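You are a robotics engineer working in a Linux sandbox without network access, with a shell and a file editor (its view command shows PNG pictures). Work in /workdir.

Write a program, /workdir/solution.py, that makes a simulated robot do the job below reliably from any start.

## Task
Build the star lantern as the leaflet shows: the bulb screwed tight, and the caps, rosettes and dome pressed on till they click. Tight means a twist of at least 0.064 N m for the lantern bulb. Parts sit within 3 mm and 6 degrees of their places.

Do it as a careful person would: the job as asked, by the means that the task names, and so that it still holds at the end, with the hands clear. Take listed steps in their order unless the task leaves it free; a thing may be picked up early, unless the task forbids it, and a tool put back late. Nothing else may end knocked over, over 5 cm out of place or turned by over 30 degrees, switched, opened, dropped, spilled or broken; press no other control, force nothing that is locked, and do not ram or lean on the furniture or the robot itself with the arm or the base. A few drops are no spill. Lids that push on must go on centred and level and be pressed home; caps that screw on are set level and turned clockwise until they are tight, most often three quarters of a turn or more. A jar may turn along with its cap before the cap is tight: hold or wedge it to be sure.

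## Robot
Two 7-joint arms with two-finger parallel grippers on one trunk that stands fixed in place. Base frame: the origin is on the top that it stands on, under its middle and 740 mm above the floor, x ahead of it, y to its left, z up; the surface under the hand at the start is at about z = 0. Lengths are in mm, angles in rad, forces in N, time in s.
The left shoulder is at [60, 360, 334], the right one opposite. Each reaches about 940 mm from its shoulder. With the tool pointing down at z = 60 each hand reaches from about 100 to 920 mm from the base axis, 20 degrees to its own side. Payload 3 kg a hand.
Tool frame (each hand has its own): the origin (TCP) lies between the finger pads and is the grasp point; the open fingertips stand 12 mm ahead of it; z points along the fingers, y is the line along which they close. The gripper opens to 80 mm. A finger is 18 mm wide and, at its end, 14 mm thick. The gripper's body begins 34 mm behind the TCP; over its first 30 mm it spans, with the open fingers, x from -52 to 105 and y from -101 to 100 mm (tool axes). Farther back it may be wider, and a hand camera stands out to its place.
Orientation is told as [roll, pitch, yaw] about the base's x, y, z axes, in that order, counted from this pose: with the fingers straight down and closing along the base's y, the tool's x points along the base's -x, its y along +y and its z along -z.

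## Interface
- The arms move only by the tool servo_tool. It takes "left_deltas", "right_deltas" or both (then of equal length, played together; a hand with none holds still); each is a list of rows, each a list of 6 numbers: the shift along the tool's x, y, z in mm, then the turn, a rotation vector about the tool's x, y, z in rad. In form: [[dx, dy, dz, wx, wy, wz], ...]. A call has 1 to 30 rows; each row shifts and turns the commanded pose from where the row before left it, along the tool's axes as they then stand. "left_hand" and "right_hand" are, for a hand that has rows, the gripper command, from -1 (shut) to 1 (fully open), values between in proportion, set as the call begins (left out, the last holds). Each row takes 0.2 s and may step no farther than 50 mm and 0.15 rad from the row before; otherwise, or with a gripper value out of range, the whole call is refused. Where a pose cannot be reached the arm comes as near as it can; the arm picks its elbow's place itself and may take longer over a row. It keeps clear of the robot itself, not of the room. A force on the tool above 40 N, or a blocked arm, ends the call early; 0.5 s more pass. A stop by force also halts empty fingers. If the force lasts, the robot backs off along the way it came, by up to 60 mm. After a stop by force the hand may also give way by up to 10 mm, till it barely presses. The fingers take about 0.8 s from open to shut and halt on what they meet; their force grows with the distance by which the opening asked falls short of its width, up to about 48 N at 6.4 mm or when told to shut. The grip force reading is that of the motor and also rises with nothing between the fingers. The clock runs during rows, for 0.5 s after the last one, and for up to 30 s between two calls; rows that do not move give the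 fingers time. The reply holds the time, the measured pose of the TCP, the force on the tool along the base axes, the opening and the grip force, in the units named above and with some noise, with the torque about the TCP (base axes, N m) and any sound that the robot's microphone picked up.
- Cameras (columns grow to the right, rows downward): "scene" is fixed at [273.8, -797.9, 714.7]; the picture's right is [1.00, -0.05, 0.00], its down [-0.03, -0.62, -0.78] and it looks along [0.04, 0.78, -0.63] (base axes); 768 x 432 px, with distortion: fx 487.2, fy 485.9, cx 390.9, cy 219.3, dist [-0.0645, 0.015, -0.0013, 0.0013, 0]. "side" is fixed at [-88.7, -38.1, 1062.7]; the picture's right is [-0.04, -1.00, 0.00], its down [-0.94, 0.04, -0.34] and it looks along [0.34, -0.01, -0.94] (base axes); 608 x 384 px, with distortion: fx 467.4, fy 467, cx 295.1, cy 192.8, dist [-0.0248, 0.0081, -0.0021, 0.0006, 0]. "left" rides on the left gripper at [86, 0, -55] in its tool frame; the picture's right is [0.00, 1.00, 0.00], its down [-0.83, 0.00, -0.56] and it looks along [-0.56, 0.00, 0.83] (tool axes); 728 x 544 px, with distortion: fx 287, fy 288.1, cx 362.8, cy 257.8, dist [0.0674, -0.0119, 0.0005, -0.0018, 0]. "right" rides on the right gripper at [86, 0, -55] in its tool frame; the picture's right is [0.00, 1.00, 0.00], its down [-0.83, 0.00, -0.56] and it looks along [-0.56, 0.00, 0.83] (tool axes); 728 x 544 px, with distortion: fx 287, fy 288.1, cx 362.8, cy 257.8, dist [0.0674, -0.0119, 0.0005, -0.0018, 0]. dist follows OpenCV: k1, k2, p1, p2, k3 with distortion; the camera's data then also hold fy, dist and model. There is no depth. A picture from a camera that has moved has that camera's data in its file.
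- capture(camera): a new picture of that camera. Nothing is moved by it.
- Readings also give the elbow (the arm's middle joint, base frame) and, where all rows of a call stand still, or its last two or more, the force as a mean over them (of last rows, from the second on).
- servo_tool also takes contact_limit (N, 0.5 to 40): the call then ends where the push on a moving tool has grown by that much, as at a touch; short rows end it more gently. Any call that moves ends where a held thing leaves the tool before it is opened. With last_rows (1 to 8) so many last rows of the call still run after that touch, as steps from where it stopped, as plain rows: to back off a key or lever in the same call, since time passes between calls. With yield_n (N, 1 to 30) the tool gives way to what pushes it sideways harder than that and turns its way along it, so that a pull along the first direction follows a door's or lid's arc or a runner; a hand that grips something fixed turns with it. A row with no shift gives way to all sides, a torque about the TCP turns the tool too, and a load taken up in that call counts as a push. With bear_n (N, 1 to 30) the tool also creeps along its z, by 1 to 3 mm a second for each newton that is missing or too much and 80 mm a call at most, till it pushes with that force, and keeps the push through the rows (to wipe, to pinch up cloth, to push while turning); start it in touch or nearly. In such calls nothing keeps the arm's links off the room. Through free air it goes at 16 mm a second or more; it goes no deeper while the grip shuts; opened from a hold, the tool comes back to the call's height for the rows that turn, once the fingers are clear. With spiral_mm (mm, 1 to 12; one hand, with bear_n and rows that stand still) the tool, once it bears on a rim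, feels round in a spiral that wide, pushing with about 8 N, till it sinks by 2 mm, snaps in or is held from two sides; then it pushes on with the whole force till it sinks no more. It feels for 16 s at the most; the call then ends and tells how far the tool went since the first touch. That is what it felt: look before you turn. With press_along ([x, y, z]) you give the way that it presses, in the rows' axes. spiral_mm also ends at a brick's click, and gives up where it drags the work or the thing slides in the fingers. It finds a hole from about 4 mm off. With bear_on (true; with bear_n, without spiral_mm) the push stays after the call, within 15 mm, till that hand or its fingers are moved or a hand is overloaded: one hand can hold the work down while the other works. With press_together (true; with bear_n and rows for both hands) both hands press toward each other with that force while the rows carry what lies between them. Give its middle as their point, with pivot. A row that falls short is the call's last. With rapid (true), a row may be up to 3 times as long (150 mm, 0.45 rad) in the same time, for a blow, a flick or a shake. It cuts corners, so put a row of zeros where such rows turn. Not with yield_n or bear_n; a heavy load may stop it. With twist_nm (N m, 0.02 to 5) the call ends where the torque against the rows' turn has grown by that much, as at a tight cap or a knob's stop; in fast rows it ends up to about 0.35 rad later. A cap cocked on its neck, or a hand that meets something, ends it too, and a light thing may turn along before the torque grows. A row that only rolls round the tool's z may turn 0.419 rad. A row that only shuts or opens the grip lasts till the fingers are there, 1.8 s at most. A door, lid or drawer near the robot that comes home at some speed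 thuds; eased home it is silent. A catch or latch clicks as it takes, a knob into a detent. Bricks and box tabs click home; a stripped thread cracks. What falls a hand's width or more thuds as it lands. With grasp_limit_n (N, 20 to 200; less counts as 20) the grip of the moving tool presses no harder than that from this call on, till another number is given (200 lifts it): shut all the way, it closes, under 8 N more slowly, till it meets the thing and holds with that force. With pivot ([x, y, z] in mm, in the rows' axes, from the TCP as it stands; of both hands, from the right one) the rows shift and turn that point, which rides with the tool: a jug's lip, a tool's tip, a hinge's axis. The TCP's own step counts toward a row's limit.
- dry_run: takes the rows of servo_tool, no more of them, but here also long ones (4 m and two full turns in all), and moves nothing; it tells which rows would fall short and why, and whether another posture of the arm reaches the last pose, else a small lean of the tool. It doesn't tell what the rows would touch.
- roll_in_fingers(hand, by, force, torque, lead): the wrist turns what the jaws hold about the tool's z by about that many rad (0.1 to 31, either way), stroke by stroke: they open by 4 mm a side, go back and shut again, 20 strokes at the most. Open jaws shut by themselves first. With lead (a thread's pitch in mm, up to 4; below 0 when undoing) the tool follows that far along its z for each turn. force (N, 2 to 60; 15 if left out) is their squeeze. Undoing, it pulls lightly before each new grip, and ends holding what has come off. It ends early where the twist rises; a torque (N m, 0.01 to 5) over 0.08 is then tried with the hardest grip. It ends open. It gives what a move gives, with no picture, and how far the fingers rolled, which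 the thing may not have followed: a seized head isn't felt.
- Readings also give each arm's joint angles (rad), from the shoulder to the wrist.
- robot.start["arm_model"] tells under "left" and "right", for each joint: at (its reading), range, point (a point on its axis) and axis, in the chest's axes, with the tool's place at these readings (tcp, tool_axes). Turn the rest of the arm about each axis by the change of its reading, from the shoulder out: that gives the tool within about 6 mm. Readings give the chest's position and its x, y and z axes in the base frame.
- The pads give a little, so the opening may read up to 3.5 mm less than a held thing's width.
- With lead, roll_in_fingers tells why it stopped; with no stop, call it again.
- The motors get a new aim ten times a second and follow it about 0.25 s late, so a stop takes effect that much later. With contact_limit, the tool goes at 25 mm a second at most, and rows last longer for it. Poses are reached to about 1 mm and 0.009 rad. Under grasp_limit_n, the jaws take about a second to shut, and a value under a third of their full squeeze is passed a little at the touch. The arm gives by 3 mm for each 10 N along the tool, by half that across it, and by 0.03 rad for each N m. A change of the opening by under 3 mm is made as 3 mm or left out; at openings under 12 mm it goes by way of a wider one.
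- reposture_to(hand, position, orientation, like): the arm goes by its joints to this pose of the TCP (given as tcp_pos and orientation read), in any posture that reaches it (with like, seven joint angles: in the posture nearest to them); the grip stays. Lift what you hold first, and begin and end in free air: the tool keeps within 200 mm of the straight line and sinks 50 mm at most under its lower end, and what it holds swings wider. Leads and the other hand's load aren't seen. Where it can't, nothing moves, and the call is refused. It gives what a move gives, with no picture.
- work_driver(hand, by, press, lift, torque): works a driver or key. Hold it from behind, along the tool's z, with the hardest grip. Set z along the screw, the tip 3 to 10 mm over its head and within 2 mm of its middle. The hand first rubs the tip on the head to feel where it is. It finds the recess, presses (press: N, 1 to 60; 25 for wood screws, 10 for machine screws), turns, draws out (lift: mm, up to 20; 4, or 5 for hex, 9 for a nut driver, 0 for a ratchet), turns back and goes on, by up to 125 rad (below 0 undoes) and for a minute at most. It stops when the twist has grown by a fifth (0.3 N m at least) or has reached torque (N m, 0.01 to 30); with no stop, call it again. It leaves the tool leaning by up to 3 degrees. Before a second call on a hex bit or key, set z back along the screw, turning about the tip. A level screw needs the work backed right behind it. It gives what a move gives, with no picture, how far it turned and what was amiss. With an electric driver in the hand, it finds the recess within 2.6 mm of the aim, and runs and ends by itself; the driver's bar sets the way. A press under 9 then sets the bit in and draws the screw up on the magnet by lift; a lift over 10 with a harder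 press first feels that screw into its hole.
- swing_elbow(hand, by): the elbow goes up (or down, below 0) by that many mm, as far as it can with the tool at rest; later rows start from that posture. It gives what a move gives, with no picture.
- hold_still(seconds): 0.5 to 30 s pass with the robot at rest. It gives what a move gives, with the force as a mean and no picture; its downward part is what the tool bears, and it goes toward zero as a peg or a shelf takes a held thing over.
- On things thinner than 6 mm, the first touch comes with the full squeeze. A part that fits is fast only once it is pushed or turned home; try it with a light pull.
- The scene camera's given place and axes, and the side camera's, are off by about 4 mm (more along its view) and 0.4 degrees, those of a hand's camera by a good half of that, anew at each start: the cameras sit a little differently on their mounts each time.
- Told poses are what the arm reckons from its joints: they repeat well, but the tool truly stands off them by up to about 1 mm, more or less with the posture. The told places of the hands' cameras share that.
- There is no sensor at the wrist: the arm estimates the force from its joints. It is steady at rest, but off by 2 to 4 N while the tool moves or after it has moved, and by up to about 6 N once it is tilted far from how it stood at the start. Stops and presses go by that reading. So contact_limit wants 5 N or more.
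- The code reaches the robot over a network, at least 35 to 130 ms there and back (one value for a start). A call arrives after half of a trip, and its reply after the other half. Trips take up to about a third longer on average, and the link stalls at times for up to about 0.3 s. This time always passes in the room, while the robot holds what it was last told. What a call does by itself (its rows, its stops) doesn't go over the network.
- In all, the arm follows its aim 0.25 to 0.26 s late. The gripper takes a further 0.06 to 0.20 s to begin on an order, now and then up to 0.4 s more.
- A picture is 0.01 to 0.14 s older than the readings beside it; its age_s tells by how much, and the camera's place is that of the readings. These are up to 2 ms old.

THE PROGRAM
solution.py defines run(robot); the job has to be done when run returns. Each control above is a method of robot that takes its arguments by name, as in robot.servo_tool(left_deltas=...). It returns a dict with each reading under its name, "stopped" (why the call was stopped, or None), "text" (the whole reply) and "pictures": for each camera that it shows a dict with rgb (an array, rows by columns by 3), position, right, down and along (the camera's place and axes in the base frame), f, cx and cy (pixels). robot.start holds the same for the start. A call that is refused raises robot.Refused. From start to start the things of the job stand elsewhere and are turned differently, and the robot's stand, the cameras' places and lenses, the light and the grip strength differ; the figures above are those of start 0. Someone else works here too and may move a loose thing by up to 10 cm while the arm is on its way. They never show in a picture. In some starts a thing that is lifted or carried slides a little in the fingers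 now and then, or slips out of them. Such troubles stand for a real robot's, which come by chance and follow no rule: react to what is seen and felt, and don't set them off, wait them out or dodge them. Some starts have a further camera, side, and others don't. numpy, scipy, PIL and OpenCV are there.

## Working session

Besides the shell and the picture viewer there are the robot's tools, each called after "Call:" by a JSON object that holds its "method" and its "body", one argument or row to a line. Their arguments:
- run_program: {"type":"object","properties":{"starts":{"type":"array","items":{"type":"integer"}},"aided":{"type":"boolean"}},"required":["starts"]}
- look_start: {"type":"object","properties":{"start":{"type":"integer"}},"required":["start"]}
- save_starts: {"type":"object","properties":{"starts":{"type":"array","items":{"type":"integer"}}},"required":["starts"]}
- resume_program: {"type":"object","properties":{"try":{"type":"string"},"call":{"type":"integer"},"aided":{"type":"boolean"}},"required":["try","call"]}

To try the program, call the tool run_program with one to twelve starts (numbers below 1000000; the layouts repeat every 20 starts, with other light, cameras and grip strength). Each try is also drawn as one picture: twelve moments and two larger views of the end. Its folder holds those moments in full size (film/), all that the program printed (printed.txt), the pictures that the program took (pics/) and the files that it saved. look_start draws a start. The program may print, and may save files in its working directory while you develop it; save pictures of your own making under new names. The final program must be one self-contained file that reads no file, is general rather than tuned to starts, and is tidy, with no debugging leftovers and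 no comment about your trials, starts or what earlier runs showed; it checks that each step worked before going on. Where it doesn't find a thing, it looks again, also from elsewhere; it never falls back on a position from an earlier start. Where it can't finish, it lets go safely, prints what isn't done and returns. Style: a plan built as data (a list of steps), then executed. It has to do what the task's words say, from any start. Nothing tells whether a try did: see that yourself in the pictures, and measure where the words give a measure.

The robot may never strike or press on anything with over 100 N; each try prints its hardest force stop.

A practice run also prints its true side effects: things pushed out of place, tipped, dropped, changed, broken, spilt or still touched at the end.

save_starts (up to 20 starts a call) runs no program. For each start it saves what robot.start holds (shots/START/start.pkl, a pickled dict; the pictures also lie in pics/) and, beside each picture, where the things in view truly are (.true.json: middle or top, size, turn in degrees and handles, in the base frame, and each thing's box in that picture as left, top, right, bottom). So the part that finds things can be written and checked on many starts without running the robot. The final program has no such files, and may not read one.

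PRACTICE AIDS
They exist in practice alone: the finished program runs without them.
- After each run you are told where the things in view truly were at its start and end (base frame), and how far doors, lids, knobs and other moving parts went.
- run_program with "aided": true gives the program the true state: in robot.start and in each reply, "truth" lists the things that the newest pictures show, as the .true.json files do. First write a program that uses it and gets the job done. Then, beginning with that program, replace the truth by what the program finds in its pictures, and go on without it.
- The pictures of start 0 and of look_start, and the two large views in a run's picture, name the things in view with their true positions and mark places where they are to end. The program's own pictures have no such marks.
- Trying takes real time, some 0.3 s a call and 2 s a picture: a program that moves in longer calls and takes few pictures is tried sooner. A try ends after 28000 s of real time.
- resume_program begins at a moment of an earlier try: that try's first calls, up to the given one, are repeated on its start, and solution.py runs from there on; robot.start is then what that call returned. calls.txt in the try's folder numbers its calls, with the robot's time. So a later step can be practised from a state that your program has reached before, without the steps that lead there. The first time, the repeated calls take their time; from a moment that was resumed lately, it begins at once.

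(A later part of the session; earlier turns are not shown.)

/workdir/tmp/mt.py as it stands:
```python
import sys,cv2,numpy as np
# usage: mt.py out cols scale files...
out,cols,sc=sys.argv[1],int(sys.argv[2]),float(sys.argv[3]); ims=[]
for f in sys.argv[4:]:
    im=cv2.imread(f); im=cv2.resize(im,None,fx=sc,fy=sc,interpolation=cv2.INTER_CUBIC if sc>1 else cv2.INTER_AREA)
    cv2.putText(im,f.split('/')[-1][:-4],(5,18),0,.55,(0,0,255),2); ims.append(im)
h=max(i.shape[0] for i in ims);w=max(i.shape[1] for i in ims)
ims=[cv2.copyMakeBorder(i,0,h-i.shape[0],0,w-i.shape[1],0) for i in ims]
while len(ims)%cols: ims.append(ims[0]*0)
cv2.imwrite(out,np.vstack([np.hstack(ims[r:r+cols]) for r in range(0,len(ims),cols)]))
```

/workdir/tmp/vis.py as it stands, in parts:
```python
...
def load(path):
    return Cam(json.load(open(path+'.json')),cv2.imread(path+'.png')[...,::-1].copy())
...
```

View /workdir/tmp/a.png

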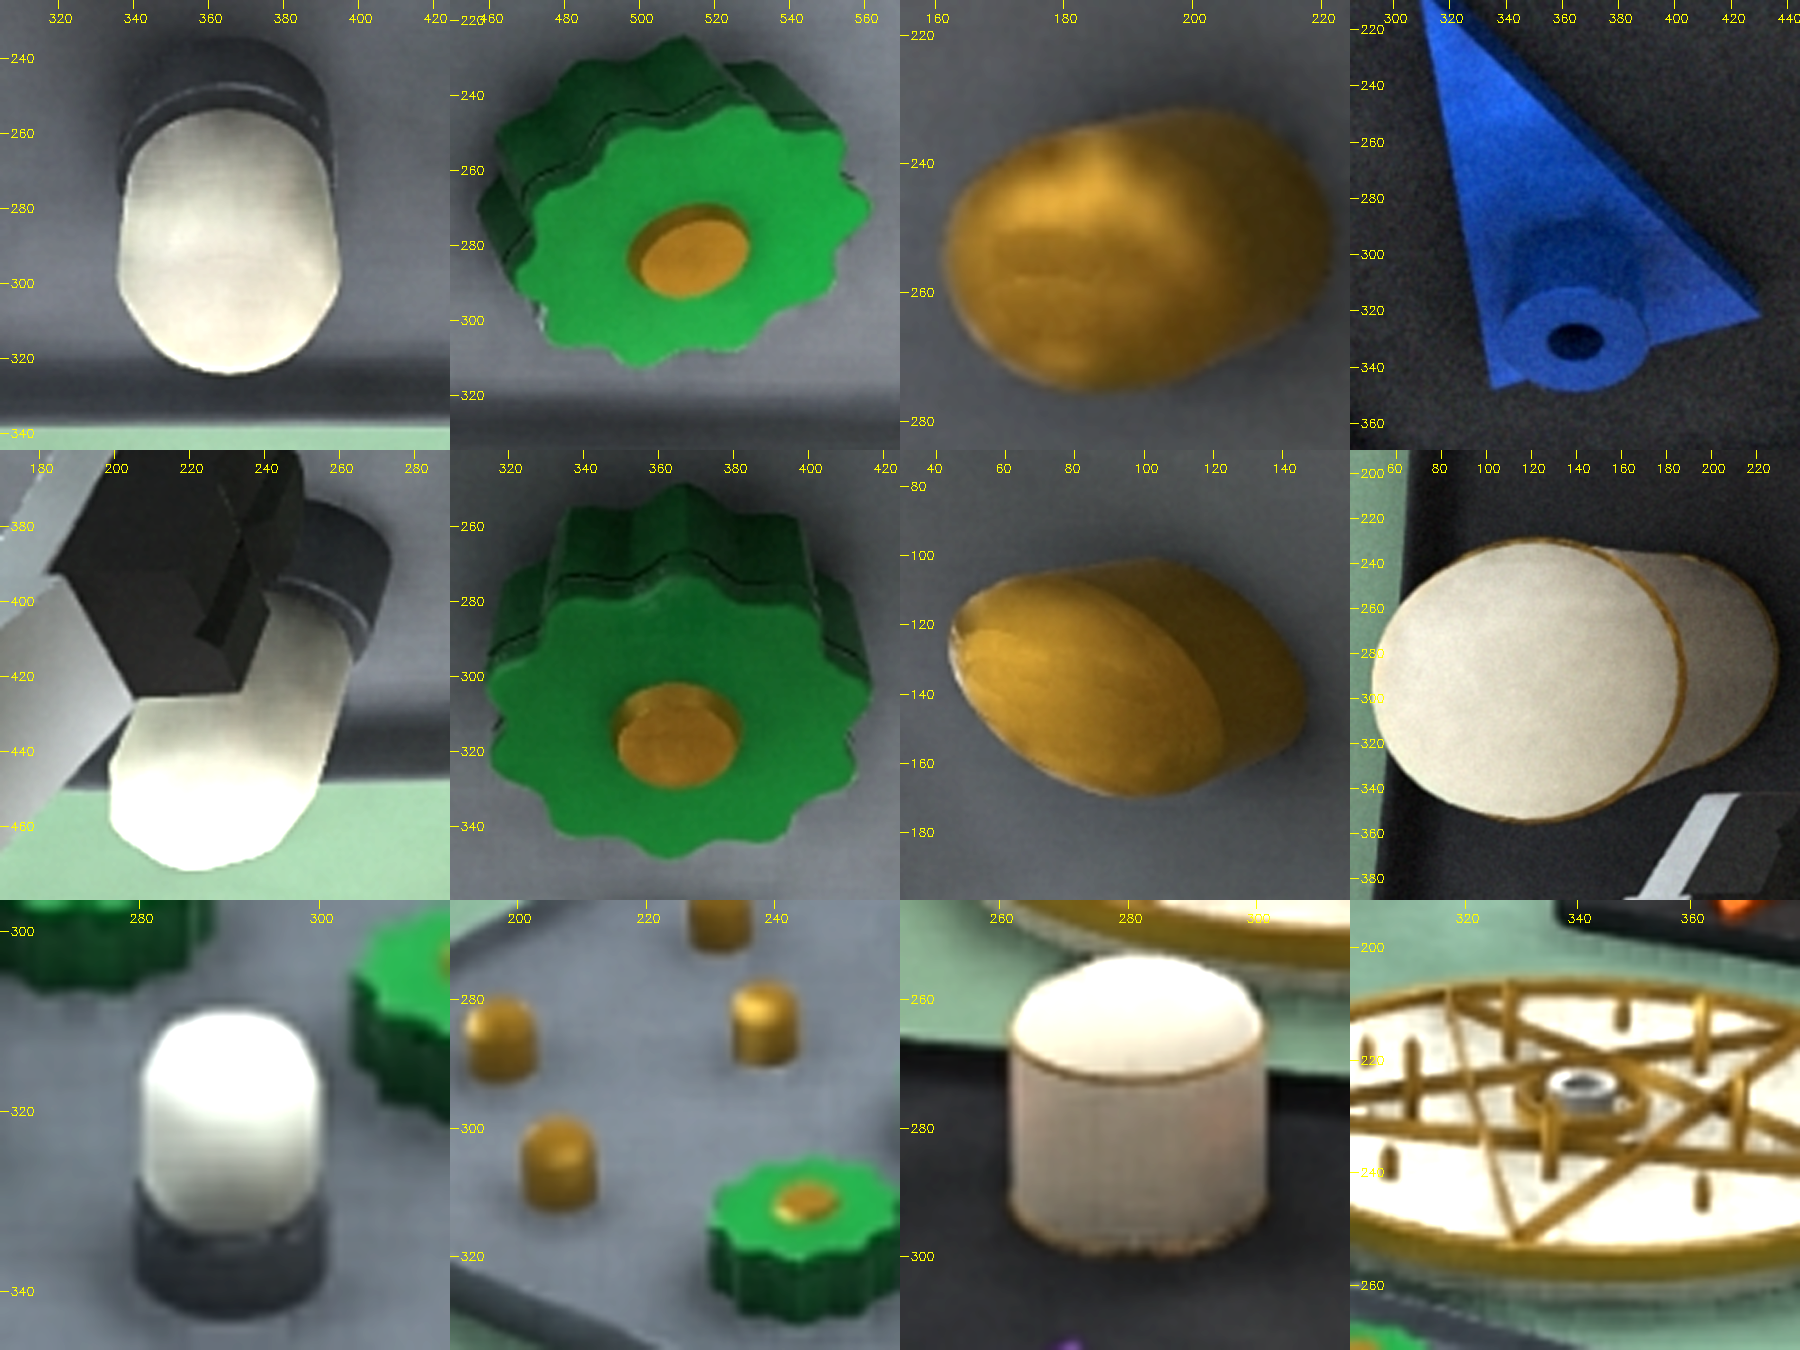

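```bash
mkdir -p /workdir/dev; cd /workdir/dev; cat > ef.py <<'E'
import numpy as np, cv2, pickle
from scipy.optimize import least_squares
from scipy.spatial.transform import Rotation
def pose(p=(0,0,0),rv=(0,0,0)):
    T=np.eye(4);T[:3,:3]=Rotation.from_rotvec(rv).as_matrix();T[:3,3]=p;return T
def app(T,P): return P@T[:3,:3].T+T[:3,3]
inv=np.linalg.inv
class View:
    def __init__(s,pic):
        s.K=np.array([[pic['f'],0,pic['cx']],[0,pic.get('fy',pic['f']),pic['cy']],[0,0,1]])
        h,w=pic['rgb'].shape[:2]
        m=cv2.initUndistortRectifyMap(s.K,np.array(pic['dist'],float),None,s.K,(w,h),cv2.CV_32FC1)
        s.rgb=cv2.remap(pic['rgb'].astype(np.float32),*m,cv2.INTER_CUBIC).clip(0,255)
        s.valid=(m[0]>3)&(m[0]<w-4)&(m[1]>3)&(m[1]<h-4)
        s.told=np.eye(4);s.told[:3,:3]=Rotation.from_matrix(np.array([pic['right'],pic['down'],pic['along']]).T).as_matrix();s.told[:3,3]=pic['position']
        s.T=s.told; s.sm=cv2.GaussianBlur(s.rgb,(0,0),.7)
    def pix(s,Q): return Q[:,:2]/Q[:,2:]*s.K[[0,1],[0,1]]+s.K[:2,2]
FLOOR,BRASS,WHITE,GREEN,RED,ORANGE,YELLOW,BLUE,PURPLE,HIDDEN,DARK,OFF=range(1,13)
KEY={BRASS:(1,0,-1),GREEN:(-1,1,0),RED:(1,-.5,-.5),ORANGE:(1,0,-1),YELLOW:(.5,.5,-1),BLUE:(-1,0,1),PURPLE:(.3,-1,.7)}
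def lathe(prof,at=(0,0),n=20):
    a=np.arange(n)*2*np.pi/n
    return np.vstack([np.c_[at[0]+r*np.cos(a),at[1]+r*np.sin(a),np.full(n,z)] for r,z in prof])
def prism(xy,z0,z1):
    xy=np.array(xy); return np.vstack([np.c_[xy,np.full(len(xy),z)] for z in(z0,z1)])
def pol(r,a): return np.array([r*np.cos(a),r*np.sin(a)])
def ring(prof,n):
    return [np.array([[*pol(r,2*np.pi*(k+d)/n),z] for r,z in prof for d in(0,1)]) for k in range(n)]
def fingers(w):
    o=[]
    for s in(1,-1):
        o.append((prism([(x,s*(w/2+y)) for x in(-10.5,10.5) for y in(-1.5,16)],-11,13),HIDDEN))
        o.append((np.array([(x,s*(w/2+y),z) for x in(-12,12) for y,z in((0,-10),(17,0),(0,-40),(29,-30),(29,-40))]),HIDDEN))
    o.append((prism([(x,y) for x in(-20,22) for y in(-100,100)],-42,-35),HIDDEN))
    return o
def find(v,solids,reach,step=4,dbg=None):
    """solids: (camera pts, paint, tracked)"""
    lab=np.where(v.valid,0,HIDDEN).astype(np.uint8); H=[]
    for k,(Q,paint,tr) in enumerate(solids):
        if Q[:,2].min()<10: continue
        uv=v.pix(Q); h=cv2.convexHull(uv.astype(np.float32),returnPoints=False)[:,0]
        cv2.fillConvexPoly(lab,np.round(uv[h]*16).astype(np.int32),paint,8,4)
        if tr: H.append((k,h,uv[h],paint))
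    lab[~v.valid]=HIDDEN
    S=[]
    for k,h,uv,paint in H:
        e=np.roll(uv,-1,0)-uv; L=np.hypot(*e.T)+1e-9; c=np.r_[0,np.cumsum(L)]
        at=np.arange(step/2,c[-1],step); i=np.searchsorted(c,at)-1; t=(at-c[i])/L[i]
        Q=solids[k][0]; a,b=h[i],h[(i+1)%len(h)]
        S.append(np.c_[np.full(len(i),k),a,b,t,v.pix(Q[a]*(1-t[:,None])+Q[b]*t[:,None]),e[i,1]/L[i],-e[i,0]/L[i],np.full(len(i),paint)])
    if not S: return np.zeros((0,9))
    S=np.vstack(S); uv=S[:,4:6]; n=S[:,6:8]; paint=S[:,8].astype(int)
    def along(im,o,ip):
        g=(uv[:,None]+n[:,None]*o[None,:,None]).astype(np.float32)
        return cv2.remap(im,g[...,0],g[...,1],ip,borderMode=cv2.BORDER_CONSTANT,borderValue=HIDDEN)
    l=along(lab,np.array([-.8,1.8,3.]),cv2.INTER_NEAREST)
    ok=(l[:,0]==paint)&(l[:,1:]<=FLOOR).all(1)|((l[:,0]==paint)&(paint==BRASS)&(l[:,1:]==GREEN).all(1))
    S=S[ok];uv=uv[ok];n=n[ok];paint=paint[ok]
    if not len(S): return S
    o=np.arange(-reach-1,reach+1.01,.5); pr=along(v.sm,o,cv2.INTER_LINEAR)
    W=np.array([KEY.get(p,(0,0,0)) for p in paint],float)
    tot=pr.sum(2); key=np.where((paint==WHITE)[:,None],np.log(tot+30)/3,(pr*W[:,None]).sum(2)/(tot+45))
    dk=key[:,:-2]-key[:,2:]; dc=np.linalg.norm(pr[:,:-2]-pr[:,2:],axis=2); o=o[1:-1]
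    sc=np.maximum(dk,0)*dc
    j=np.argmax((sc*np.exp(-.5*(o/reach)**2))[:,1:-1],1)+1; r=np.arange(len(j))
    a,b,c=sc[r,j-1],sc[r,j],sc[r,j+1]
    good=(b>=a)&(b>=c)&(dk[r,j]>.012)
    d=o[j]+.25*(a-c)/np.minimum(a-2*b+c,-1e-9)
    S[:,4:6]=uv+n*np.where(good,d,0)[:,None]
    if dbg is not None: dbg.append((uv,S[:,4:6].copy(),good))
    return S[good]
def draw(v,dbg,k=2,box=None,gain=1):
    x0,y0,x1,y1=box or (0,0,v.rgb.shape[1],v.rgb.shape[0])
    im=cv2.resize((v.rgb[y0:y1,x0:x1,::-1]*gain).clip(0,255).astype(np.uint8),None,fx=k,fy=k,interpolation=cv2.INTER_CUBIC)
    for uv,f,g in dbg:
        for a,b,ok in zip((uv-[x0,y0]+.5)*k-.5,(f-[x0,y0]+.5)*k-.5,g):
            cv2.circle(im,tuple(np.round(a*16).astype(int)),18,(255,0,0) if ok else (0,0,255),-1,cv2.LINE_AA,4)
            if ok: cv2.line(im,tuple(np.round(a*16).astype(int)),tuple(np.round(b*16).astype(int)),(255,0,255),1,cv2.LINE_AA,4)
    return im
def tcp(rep,side):
    T=np.eye(4);T[:3,:3]=Rotation.from_euler('xyz',rep[side+'_orientation']).as_matrix()@np.diag([-1.,1,-1]);T[:3,3]=rep[side+'_tcp_pos'];return T
E
cat > ba_frame.py <<'E'
from ef import *
import sys
SH=dict(fl=12.,ribz=21.,ribw=1.,tip=112.,ri=117.,ro=126.,rz=21.,rb=10.,ta=58.,tz=43.,sa=86.,sz=24.,pr=3.,co=22.,ci=18.,cz=20.,ch=1.5,roz=19.)
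def frame(h):
    o=[(lathe([(h['ri']+1,h['fl'])],n=40),FLOOR)]
    o+=[(p,BRASS) for p in ring([(h['ri'],h['fl']),(h['ri'],h['rz']),(h['ro'],h['roz']),(h['ro'],h['rb'])],60)]
    for k in range(5):
        a,b=pol(h['tip'],k*2*np.pi/5),pol(h['tip'],(k+2)*2*np.pi/5); n=(a+b)/np.linalg.norm(a+b)*h['ribw']
        for j in range(5):
            c,d=a+(b-a)*j/5,a+(b-a)*(j+1)/5; o.append((prism([c+n,c-n,d+n,d-n],h['fl'],h['ribz']),BRASS))
    o+=[(p,BRASS) for p in ring([(h['ci'],h['fl']),(h['ci'],h['cz']),(h['co'],h['cz']-1.5),(h['co'],h['fl'])],24)]
    o.append((lathe([(12,h['fl']),(12,27)]),HIDDEN))
    for k in range(10):
        r,z=(h['ta'],h['tz']) if k%2==0 else (h['sa'],h['sz'])
        o.append((lathe([(h['pr'],h['fl']),(h['pr'],z-h['ch']*1.3),(h['pr']-h['ch'],z)],pol(r,k*np.pi/5),12),BRASS))
    return o
if __name__=='__main__':
  G=[]
  for st in (1,3,4):
    D=pickle.load(open(f'../runs/005_start{st}/log.pkl','rb'))
    f=D['start']['truth'][0];a=np.radians(f['yaw']+90);c=np.array(f['centre'][:2])-pol(8.5,a)
    for side in('left','right'):
        G.append(dict(st=st,side=side,x=np.r_[c,0,a,np.zeros(6)],V=[(View(l['pic']),tcp(l['rep'],side)) for l in D['log'] if l['side']==side and l['tag']=='frame']))
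  names=list(SH); free=[n for n in names if n not in('tz',)]
  def rel(x,v): return inv(v.told@pose(x[4:7],x[7:10]/100))@pose(x[:3],(0,0,x[3]))
  for it,reach in enumerate((8,8,5,4,3,3,3,3)):
    M=frame(SH); off=np.cumsum([0]+[len(p) for p,_ in M]); obs=[]
    for g in G:
        g['S']=[];g['dbg']=[]
        for v,T in g['V']:
            C=rel(g['x'],v); F=inv(v.told@pose(g['x'][4:7],g['x'][7:10]/100))@T
            dbg=[];S=find(v,[(app(C,p),k,k==BRASS) for p,k in M]+[(app(F,p),k,False) for p,k in fingers(80)],reach,dbg=dbg)
            g['S'].append(S);g['dbg'].append(dbg)
    def res1(x,g,P):
        R=[]
        for (v,T),S in zip(g['V'],g['S']):
            k=off[S[:,0].astype(int)];X=P[k+S[:,1].astype(int)]*(1-S[:,3:4])+P[k+S[:,2].astype(int)]*S[:,3:4]
            R.append(((v.pix(app(rel(x,v),X))-S[:,4:6])*S[:,6:8]).sum(1))
        return R
    fr=free if it else []
    from functools import lru_cache
    @lru_cache(50)
    def pts(t): return np.vstack([p for p,_ in frame({**SH,**dict(zip(fr,t))})])
    def res(z):
        P=pts(tuple(z[60:]))
        return np.concatenate([np.concatenate(res1(z[10*i:10*i+10],g,P)) for i,g in enumerate(G)]+[(z[60:]-[SH[n] for n in fr])*2])
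    z=np.r_[np.concatenate([g['x'] for g in G]),[SH[n] for n in fr]]
    for _ in range(3):
        r=res(z);J=np.array([(res(z+np.eye(len(z))[i]*1e-4)-r)/1e-4 for i in range(len(z))]).T
        w=1/(1+(r/(reach/5))**2); z=z-np.linalg.solve(J.T@(J*w[:,None]),J.T@(w*r))
    SH.update(zip(fr,z[60:]))
    for i,g in enumerate(G): g['x']=z[10*i:10*i+10]
    print(it,len(r),np.median(np.abs(r)).round(3))
  print({k:round(float(v),2) for k,v in SH.items()})
  np.set_printoptions(precision=2,suppress=True,linewidth=200)
  P=np.vstack([p for p,_ in frame(SH)])
  for g in G: print(g['st'],g['side'],g['x']*[1,1,1,57.3,1,1,1,.573,.573,.573],np.array([np.median(abs(r)) for r in res1(g['x'],g,P)]))
  pickle.dump(dict(SH=SH,cal={(g['st'],g['side']):g['x'] for g in G}),open('cal.pkl','wb'))
  cv2.imwrite('../tmp/a.png',draw(G[4]['V'][6][0],G[4]['dbg'][6],2.5,(0,0,728,420)))
E
time python3 ba_frame.py
```

```text
0 55105 1.617
1 58653 0.372
2 61737 0.363
3 60751 0.361
4 58219 0.353
5 58363 0.353
6 58395 0.353
7 58312 0.352
{'fl': 13.99, 'ribz': 19.15, 'ribw': 1.2, 'tip': 115.25, 'ri': 118.73, 'ro': 125.85, 'rz': 20.36, 'rb': 10.01, 'ta': 57.78, 'tz': 43.0, 'sa': 85.73, 'sz': 24.91, 'pr': 2.79, 'co': 23.52, 'ci': 20.06, 'cz': 21.77, 'ch': 1.81, 'roz': 19.35}
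1 left [321.72 -37.17   1.5    0.88   1.05   0.25  -1.01  -0.05  -0.02   0.2 ] [0.32 0.31 0.41 0.3  0.29 0.41 0.42]
1 right [321.7  -35.84   0.23   1.35   0.93   1.04  -1.27  -0.06   0.03  -0.31] [0.22 0.37 0.34 0.35 0.37 0.38 0.43]
3 left [302.16  -1.2    1.16  -4.56  -0.34   1.83  -4.11   0.18   0.31  -0.3 ] [0.28 0.38 0.37 0.34 0.34 0.39 0.5 ]
3 right [302.99  -0.78   1.06  -4.85  -2.28   1.48  -0.66   0.26  -0.09   0.19] [0.22 0.31 0.32 0.32 0.39 0.48 0.47]
4 left [291.     0.03   1.66 -85.1   -0.29   1.59   0.22   0.1   -0.11  -0.04] [0.2  0.33 0.33 0.33 0.3  0.41 0.43]
4 right [291.82   0.37   0.28 -85.26   0.25   1.3   -0.44  -0.19   0.11  -0.15] [0.19 0.35 0.31 0.33 0.35 0.37 0.39]
real	0m21.178s
user	0m22.327s
sys	0m0.910s
```

View /workdir/tmp/a.png

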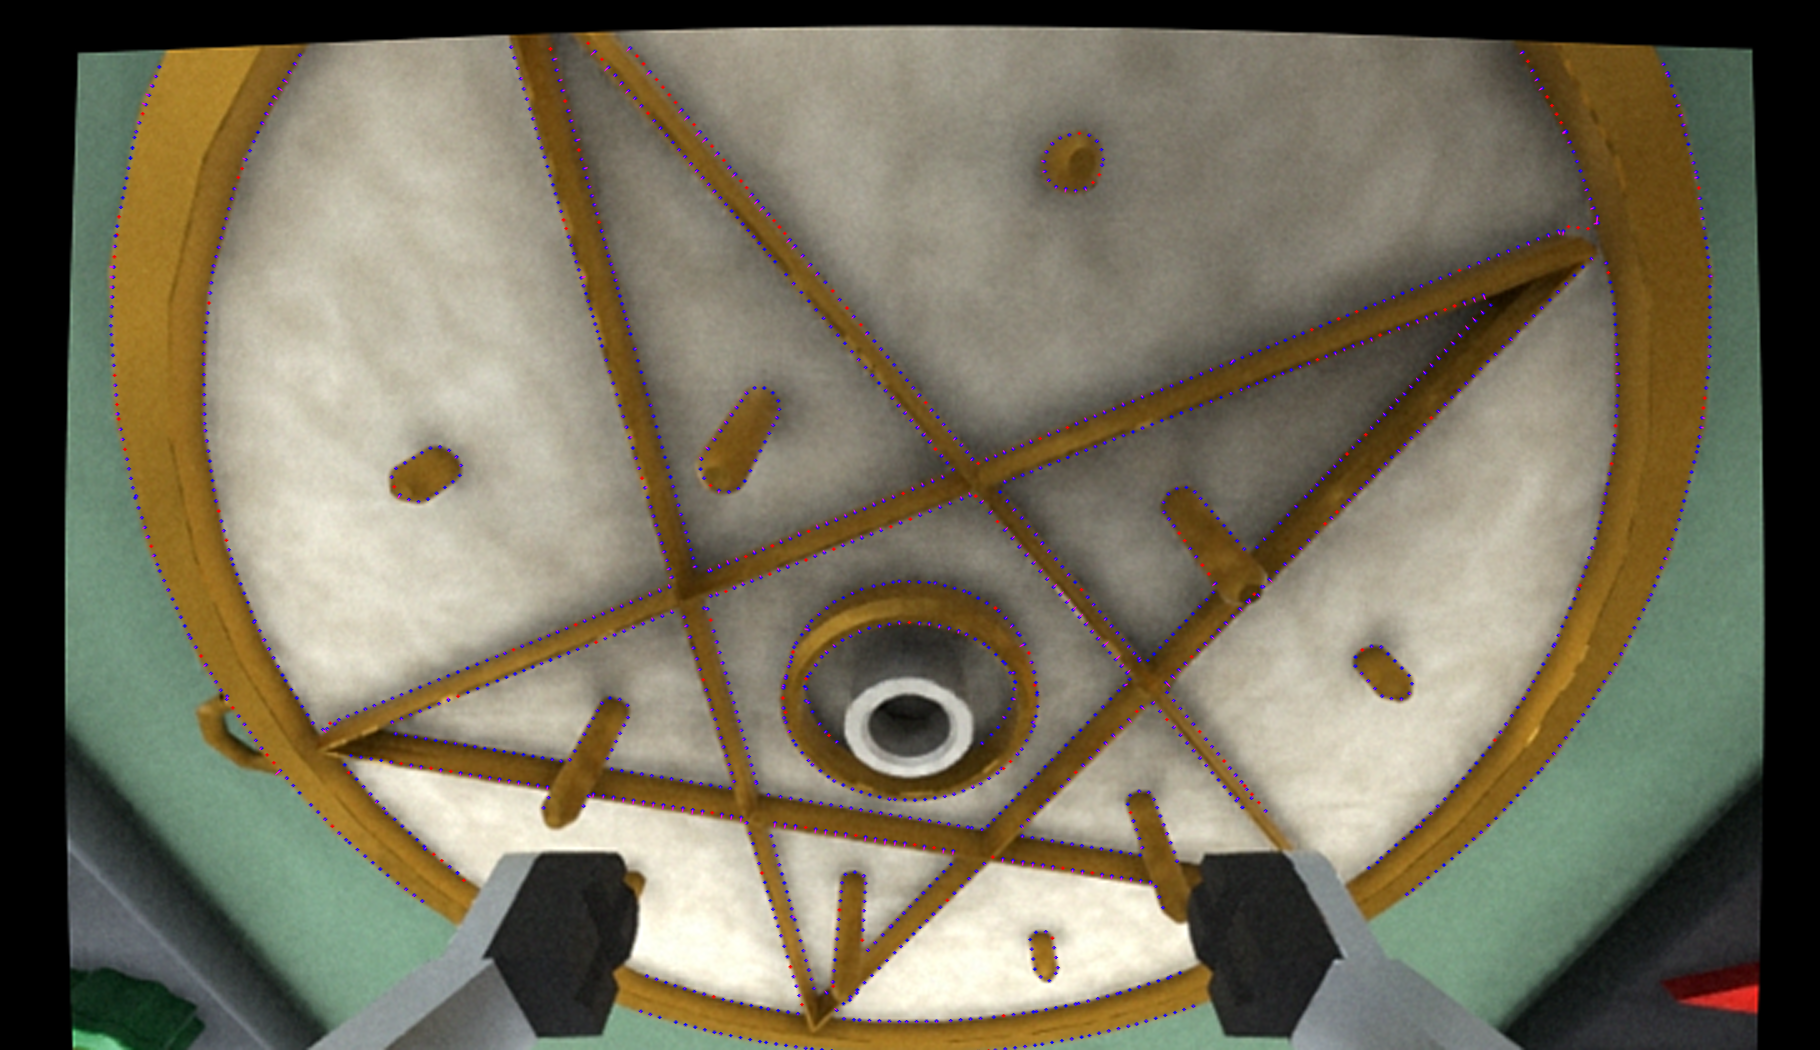

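```bash
cd /workdir/dev; python3 - <<'E'
s=open('ba_frame.py').read()
s=s.replace("SH=dict(fl=12.,ribz=21.,ribw=1.,tip=112.,ri=117.,ro=126.,rz=21.,rb=10.,ta=58.,tz=43.,sa=86.,sz=24.,pr=3.,co=22.,ci=18.,cz=20.,ch=1.5,roz=19.)",
"SH=dict(fl=14.,ribz=21.,ribw=1.4,ribt=.3,ribm=18.,tip=115.,ri=118.5,rit=120.,ro=126.,rz=21.,rb=10.,ta=58.,tz=43.,sa=86.,sz=25.,pr=2.8,co=23.5,cot=22.,com=20.,ci=20.,cz=22.,ch=1.5,chz=2.,roz=20.)")
s=s.replace("(h['ri'],h['rz'])","(h['rit'],h['rz'])")
s=s.replace("o.append((prism([c+n,c-n,d+n,d-n],h['fl'],h['ribz']),BRASS))","o.append((np.array([[*(e+sg*n*w),z] for e in(c,d) for sg in(1,-1) for w,z in((1,h['fl']),(1,h['ribm']),(h['ribt']/h['ribw'],h['ribz']))]),BRASS))")
s=s.replace("(h['co'],h['cz']-1.5)","(h['cot'],h['cz']),(h['co'],h['com'])").replace("z-h['ch']*1.3","z-h['chz']")
s=s.replace("(8,8,5,4,3,3,3,3)","(8,8,5,4,3,3,3,3,2.5,2.5,2.5,2.5)")
open('ba_frame.py','w').write(s)
E
python3 ba_frame.py | tail -9
cat > ba_parts.py <<'E'
from ef import *
import sys
from functools import lru_cache
cal=pickle.load(open('cal.pkl','rb'))['cal']
def point(h,paint):
    a,b,w=h['tip'],h['back'],h['half']
    return [(prism([(a,0),(-b,w),(-b,-w)],0,h['th']),paint),(lathe([(h['r'],h['th']),(h['r'],h['top'])],n=24),paint)]
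def cap(h,p): return [(lathe([(h['r'],0),(h['r'],h['z1']),(h['r2'],h['z2']),(h['r3'],h['top'])],n=24),BRASS)]
def ros(h,p):
    o=[]
    for k in range(10):
        a=k*np.pi/5; d=np.pi/10
        o.append((prism([(0,0),pol(h['ri'],a-d),pol(h['ro']-h['dr'],a-d*h['f']),pol(h['ro'],a),pol(h['ro']-h['dr'],a+d*h['f']),pol(h['ri'],a+d)],0,h['th']),GREEN))
    return o+[(lathe([(h['rb'],h['th']),(h['rb2'],h['top'])]),BRASS)]
def bulb(h,p): return [(lathe([(h['r0'],h['z0']),(h['r'],h['z1']),(h['r'],h['z2']),(h['r3'],h['top'])],n=24),WHITE)]
def dome(h,p): return [(lathe([(h['r'],0),(h['r'],h['z1']),(h['r2'],h['z2']),(h['r3'],h['top'])],n=36),WHITE)]
K=dict(point=(point,dict(tip=54.,back=13.,half=23.,th=5.,r=9.,top=20.)),cap=(cap,dict(r=8.,z1=13.,r2=6.,z2=15.5,r3=3.,top=17.)),
 ros=(ros,dict(ri=17.5,ro=20.5,dr=.6,f=.3,th=17.,rb=6.,rb2=6.,top=20.)),bulb=(bulb,dict(r0=10.,z0=13.,r=11.,z1=15.,z2=32.,r3=6.,top=39.)),dome=(dome,dict(r=27.,z1=44.,r2=20.,z2=49.,r3=8.,top=52.)))
kind=sys.argv[1]; fn,SH=K[kind]; names=list(SH); G=[]
COL=dict(red=RED,yellow=YELLOW,blue=BLUE,orange=ORANGE,purple=PURPLE)
for st in (1,3,4):
    D=pickle.load(open(f'../runs/005_start{st}/log.pkl','rb')); T=D['start']['truth']
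    side='left' if kind in('point','dome') else 'right'; x=cal[st,side]
    V=[(View(l['pic']),tcp(l['rep'],side)) for l in D['log'] if l['side']==side and l['tag'] in('tray',)]
    for v,_ in V: v.T=v.told@pose(x[4:7],x[7:10]/100)
    c=lambda i:np.array(T[i]['centre'][:2]); I=[]
    if kind=='point':
        I=[(c(i)-pol(20,np.radians(T[i]['yaw'])),T[i]['yaw'],COL[T[i]['name'].split()[0]]) for i in range(1,6) if (st,i)!=(3,3)]
    if kind=='cap': I=[(c(i),0,0) for i in range(6,11)]
    if kind=='ros': I=[(c(i),T[i]['yaw'],0) for i in range(11,16)]
    if kind=='bulb': I=[(c(12)+c(15)-c(14)-pol(2,np.radians(T[6]['yaw']+90))*2,0,0)]
    if kind=='dome': I=[((c(1)+c(4))/2+[-2,5],0,0)]
    for p,a,col in I: G.append(dict(st=st,V=V,x=np.r_[p,np.radians(a)],x0=np.r_[p,np.radians(a)],col=col,z=4+x[2]))
def rel(x,g,v): return inv(v.T)@pose([*x[:2],g['z']],(0,0,x[2]))
n=3*len(G)
for it,reach in enumerate((14,14,12,8,8,6,5,4,3,3,3,3,3,3)):
    off=np.cumsum([0]+[len(p) for p,_ in fn(SH,0)])
    for g in G:
        g['S']=[];g['dbg']=[]
        for v,T in g['V']:
            dbg=[];S=find(v,[(app(rel(g['x'],g,v),p),k,True) for p,k in fn(SH,g['col'])]+[(app(inv(v.T)@T,p),k,False) for p,k in fingers(80)],reach,step=3,dbg=dbg)
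            g['S'].append(S);g['dbg'].append(dbg)
    def res1(x,g,P):
        R=[]
        for (v,T),S in zip(g['V'],g['S']):
            k=off[S[:,0].astype(int)];X=P[k+S[:,1].astype(int)]*(1-S[:,3:4])+P[k+S[:,2].astype(int)]*S[:,3:4]
            R.append(((v.pix(app(rel(x,g,v),X))-S[:,4:6])*S[:,6:8]).sum(1))
        return np.concatenate(R)
    fr=names if it>1 else []
    def res(z):
        P=np.vstack([p for p,_ in fn({**SH,**dict(zip(fr,z[n:]))},0)])
        return np.concatenate([res1(z[3*i:3*i+3],g,P) for i,g in enumerate(G)]+[(z[n:]-[SH[k] for k in fr])*1,(z[2:n:3]-z0[2:n:3])*(1 if kind in('point','ros') else 1e3)])
    z=z0=np.r_[np.concatenate([g['x'] for g in G]),[SH[k] for k in fr]]
    for _ in range(3):
        r=res(z);J=np.array([(res(z+np.eye(len(z))[i]*1e-4)-r)/1e-4 for i in range(len(z))]).T
        w=1/(1+(r/(reach/4))**2); z=z-np.linalg.solve(J.T@(J*w[:,None])+1e-6*np.eye(len(z)),J.T@(w*r))
    SH.update(zip(fr,z[n:]))
    for i,g in enumerate(G): g['x']=z[3*i:3*i+3]
print(kind,len(r),np.median(np.abs(r)).round(3),{k:round(float(v),2) for k,v in SH.items()})
d=np.array([(g['x']-g['x0'])*[1,1,57.3] for g in G]);print('  off mean',d.mean(0).round(2),'sd',d.std(0).round(2))
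ims=[]
for g in G[-1:]+G[:1]:
    for (v,T),dbg in sorted(zip(g['V'],g['dbg']),key=lambda t:-len(t[1][0][0]) if t[1] else 0)[:2]:
        c=dbg[0][0]; m=(c.min(0)+c.max(0))/2; h=int(np.ptp(c,axis=0).max()/2+10); x,y=max(int(m[0])-h,0),max(int(m[1])-h,0)
        ims.append(cv2.resize(draw(v,dbg,360/2/h,(x,y,x+2*h,y+2*h),1.4),(360,360)))
cv2.imwrite(f'../tmp/k_{kind}.png',np.hstack(ims))
E
for k in point cap ros bulb dome; do python3 ba_parts.py $k; done; cd ../tmp; python3 mt.py a.png 1 1 k_*.png
```

```text
10 56713 0.337
11 56662 0.336
{'fl': 14.5, 'ribz': 21.01, 'ribw': 1.31, 'ribt': 0.38, 'ribm': 18.41, 'tip': 115.47, 'ri': 118.77, 'rit': 124.42, 'ro': 125.79, 'rz': 20.67, 'rb': 10.7, 'ta': 57.89, 'tz': 43.0, 'sa': 85.87, 'sz': 24.89, 'pr': 2.82, 'co': 23.61, 'cot': 21.31, 'com': 20.36, 'ci': 20.14, 'cz': 22.69, 'ch': 1.23, 'chz': 2.35, 'roz': 19.97}
1 left [321.72 -37.17   0.6    0.86   1.01  -0.25  -0.81  -0.12  -0.01   0.21] [0.31 0.31 0.39 0.28 0.25 0.37 0.38]
1 right [321.71 -35.83  -0.77   1.38   0.94   0.48  -0.99  -0.14   0.04  -0.33] [0.2  0.35 0.31 0.36 0.35 0.35 0.4 ]
3 left [302.17  -1.2    0.22  -4.58  -0.34   1.29  -3.89   0.1    0.31  -0.3 ] [0.27 0.33 0.36 0.33 0.34 0.38 0.45]
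3 right [303.01  -0.78   0.04  -4.81  -2.3    0.91  -0.35   0.18  -0.08   0.15] [0.21 0.31 0.3  0.31 0.37 0.44 0.43]
4 left [290.99   0.02   0.8  -85.09  -0.27   1.15   0.4    0.03  -0.11  -0.04] [0.19 0.34 0.34 0.32 0.28 0.38 0.38]
4 right [291.82   0.37  -0.67 -85.2    0.27   0.8   -0.19  -0.26   0.12  -0.19] [0.18 0.34 0.3  0.31 0.33 0.34 0.36]
point 4775 0.366 {'tip': 48.72, 'back': 19.52, 'half': 22.79, 'th': 6.87, 'r': 10.18, 'top': 20.2}
  off mean [-0.69 -5.72  0.07] sd [1.01 0.54 0.65]
cap 1313 0.34 {'r': 7.73, 'z1': 12.94, 'r2': 6.94, 'z2': 14.99, 'r3': 3.0, 'top': 17.0}
  off mean [ 0.03  0.28 -0.  ] sd [0.53 0.27 0.  ]
ros 7261 0.379 {'ri': 17.74, 'ro': 20.67, 'dr': 0.69, 'f': 0.28, 'th': 15.95, 'rb': 6.88, 'rb2': 6.4, 'top': 18.22}
  off mean [-0.12  0.39 -0.02] sd [0.53 0.23 0.48]
bulb 715 0.157 {'r0': 11.43, 'z0': 13.43, 'r': 12.64, 'z1': 15.22, 'z2': 30.43, 'r3': 9.99, 'top': 35.7}
  off mean [-0.67  2.41 -0.  ] sd [0.45 0.2  0.01]
dome 1105 0.707 {'r': 27.65, 'z1': 44.83, 'r2': 20.0, 'z2': 49.0, 'r3': 8.0, 'top': 52.0}
  off mean [-2.13 -5.9  -0.03] sd [0.27 0.14 0.02]
```

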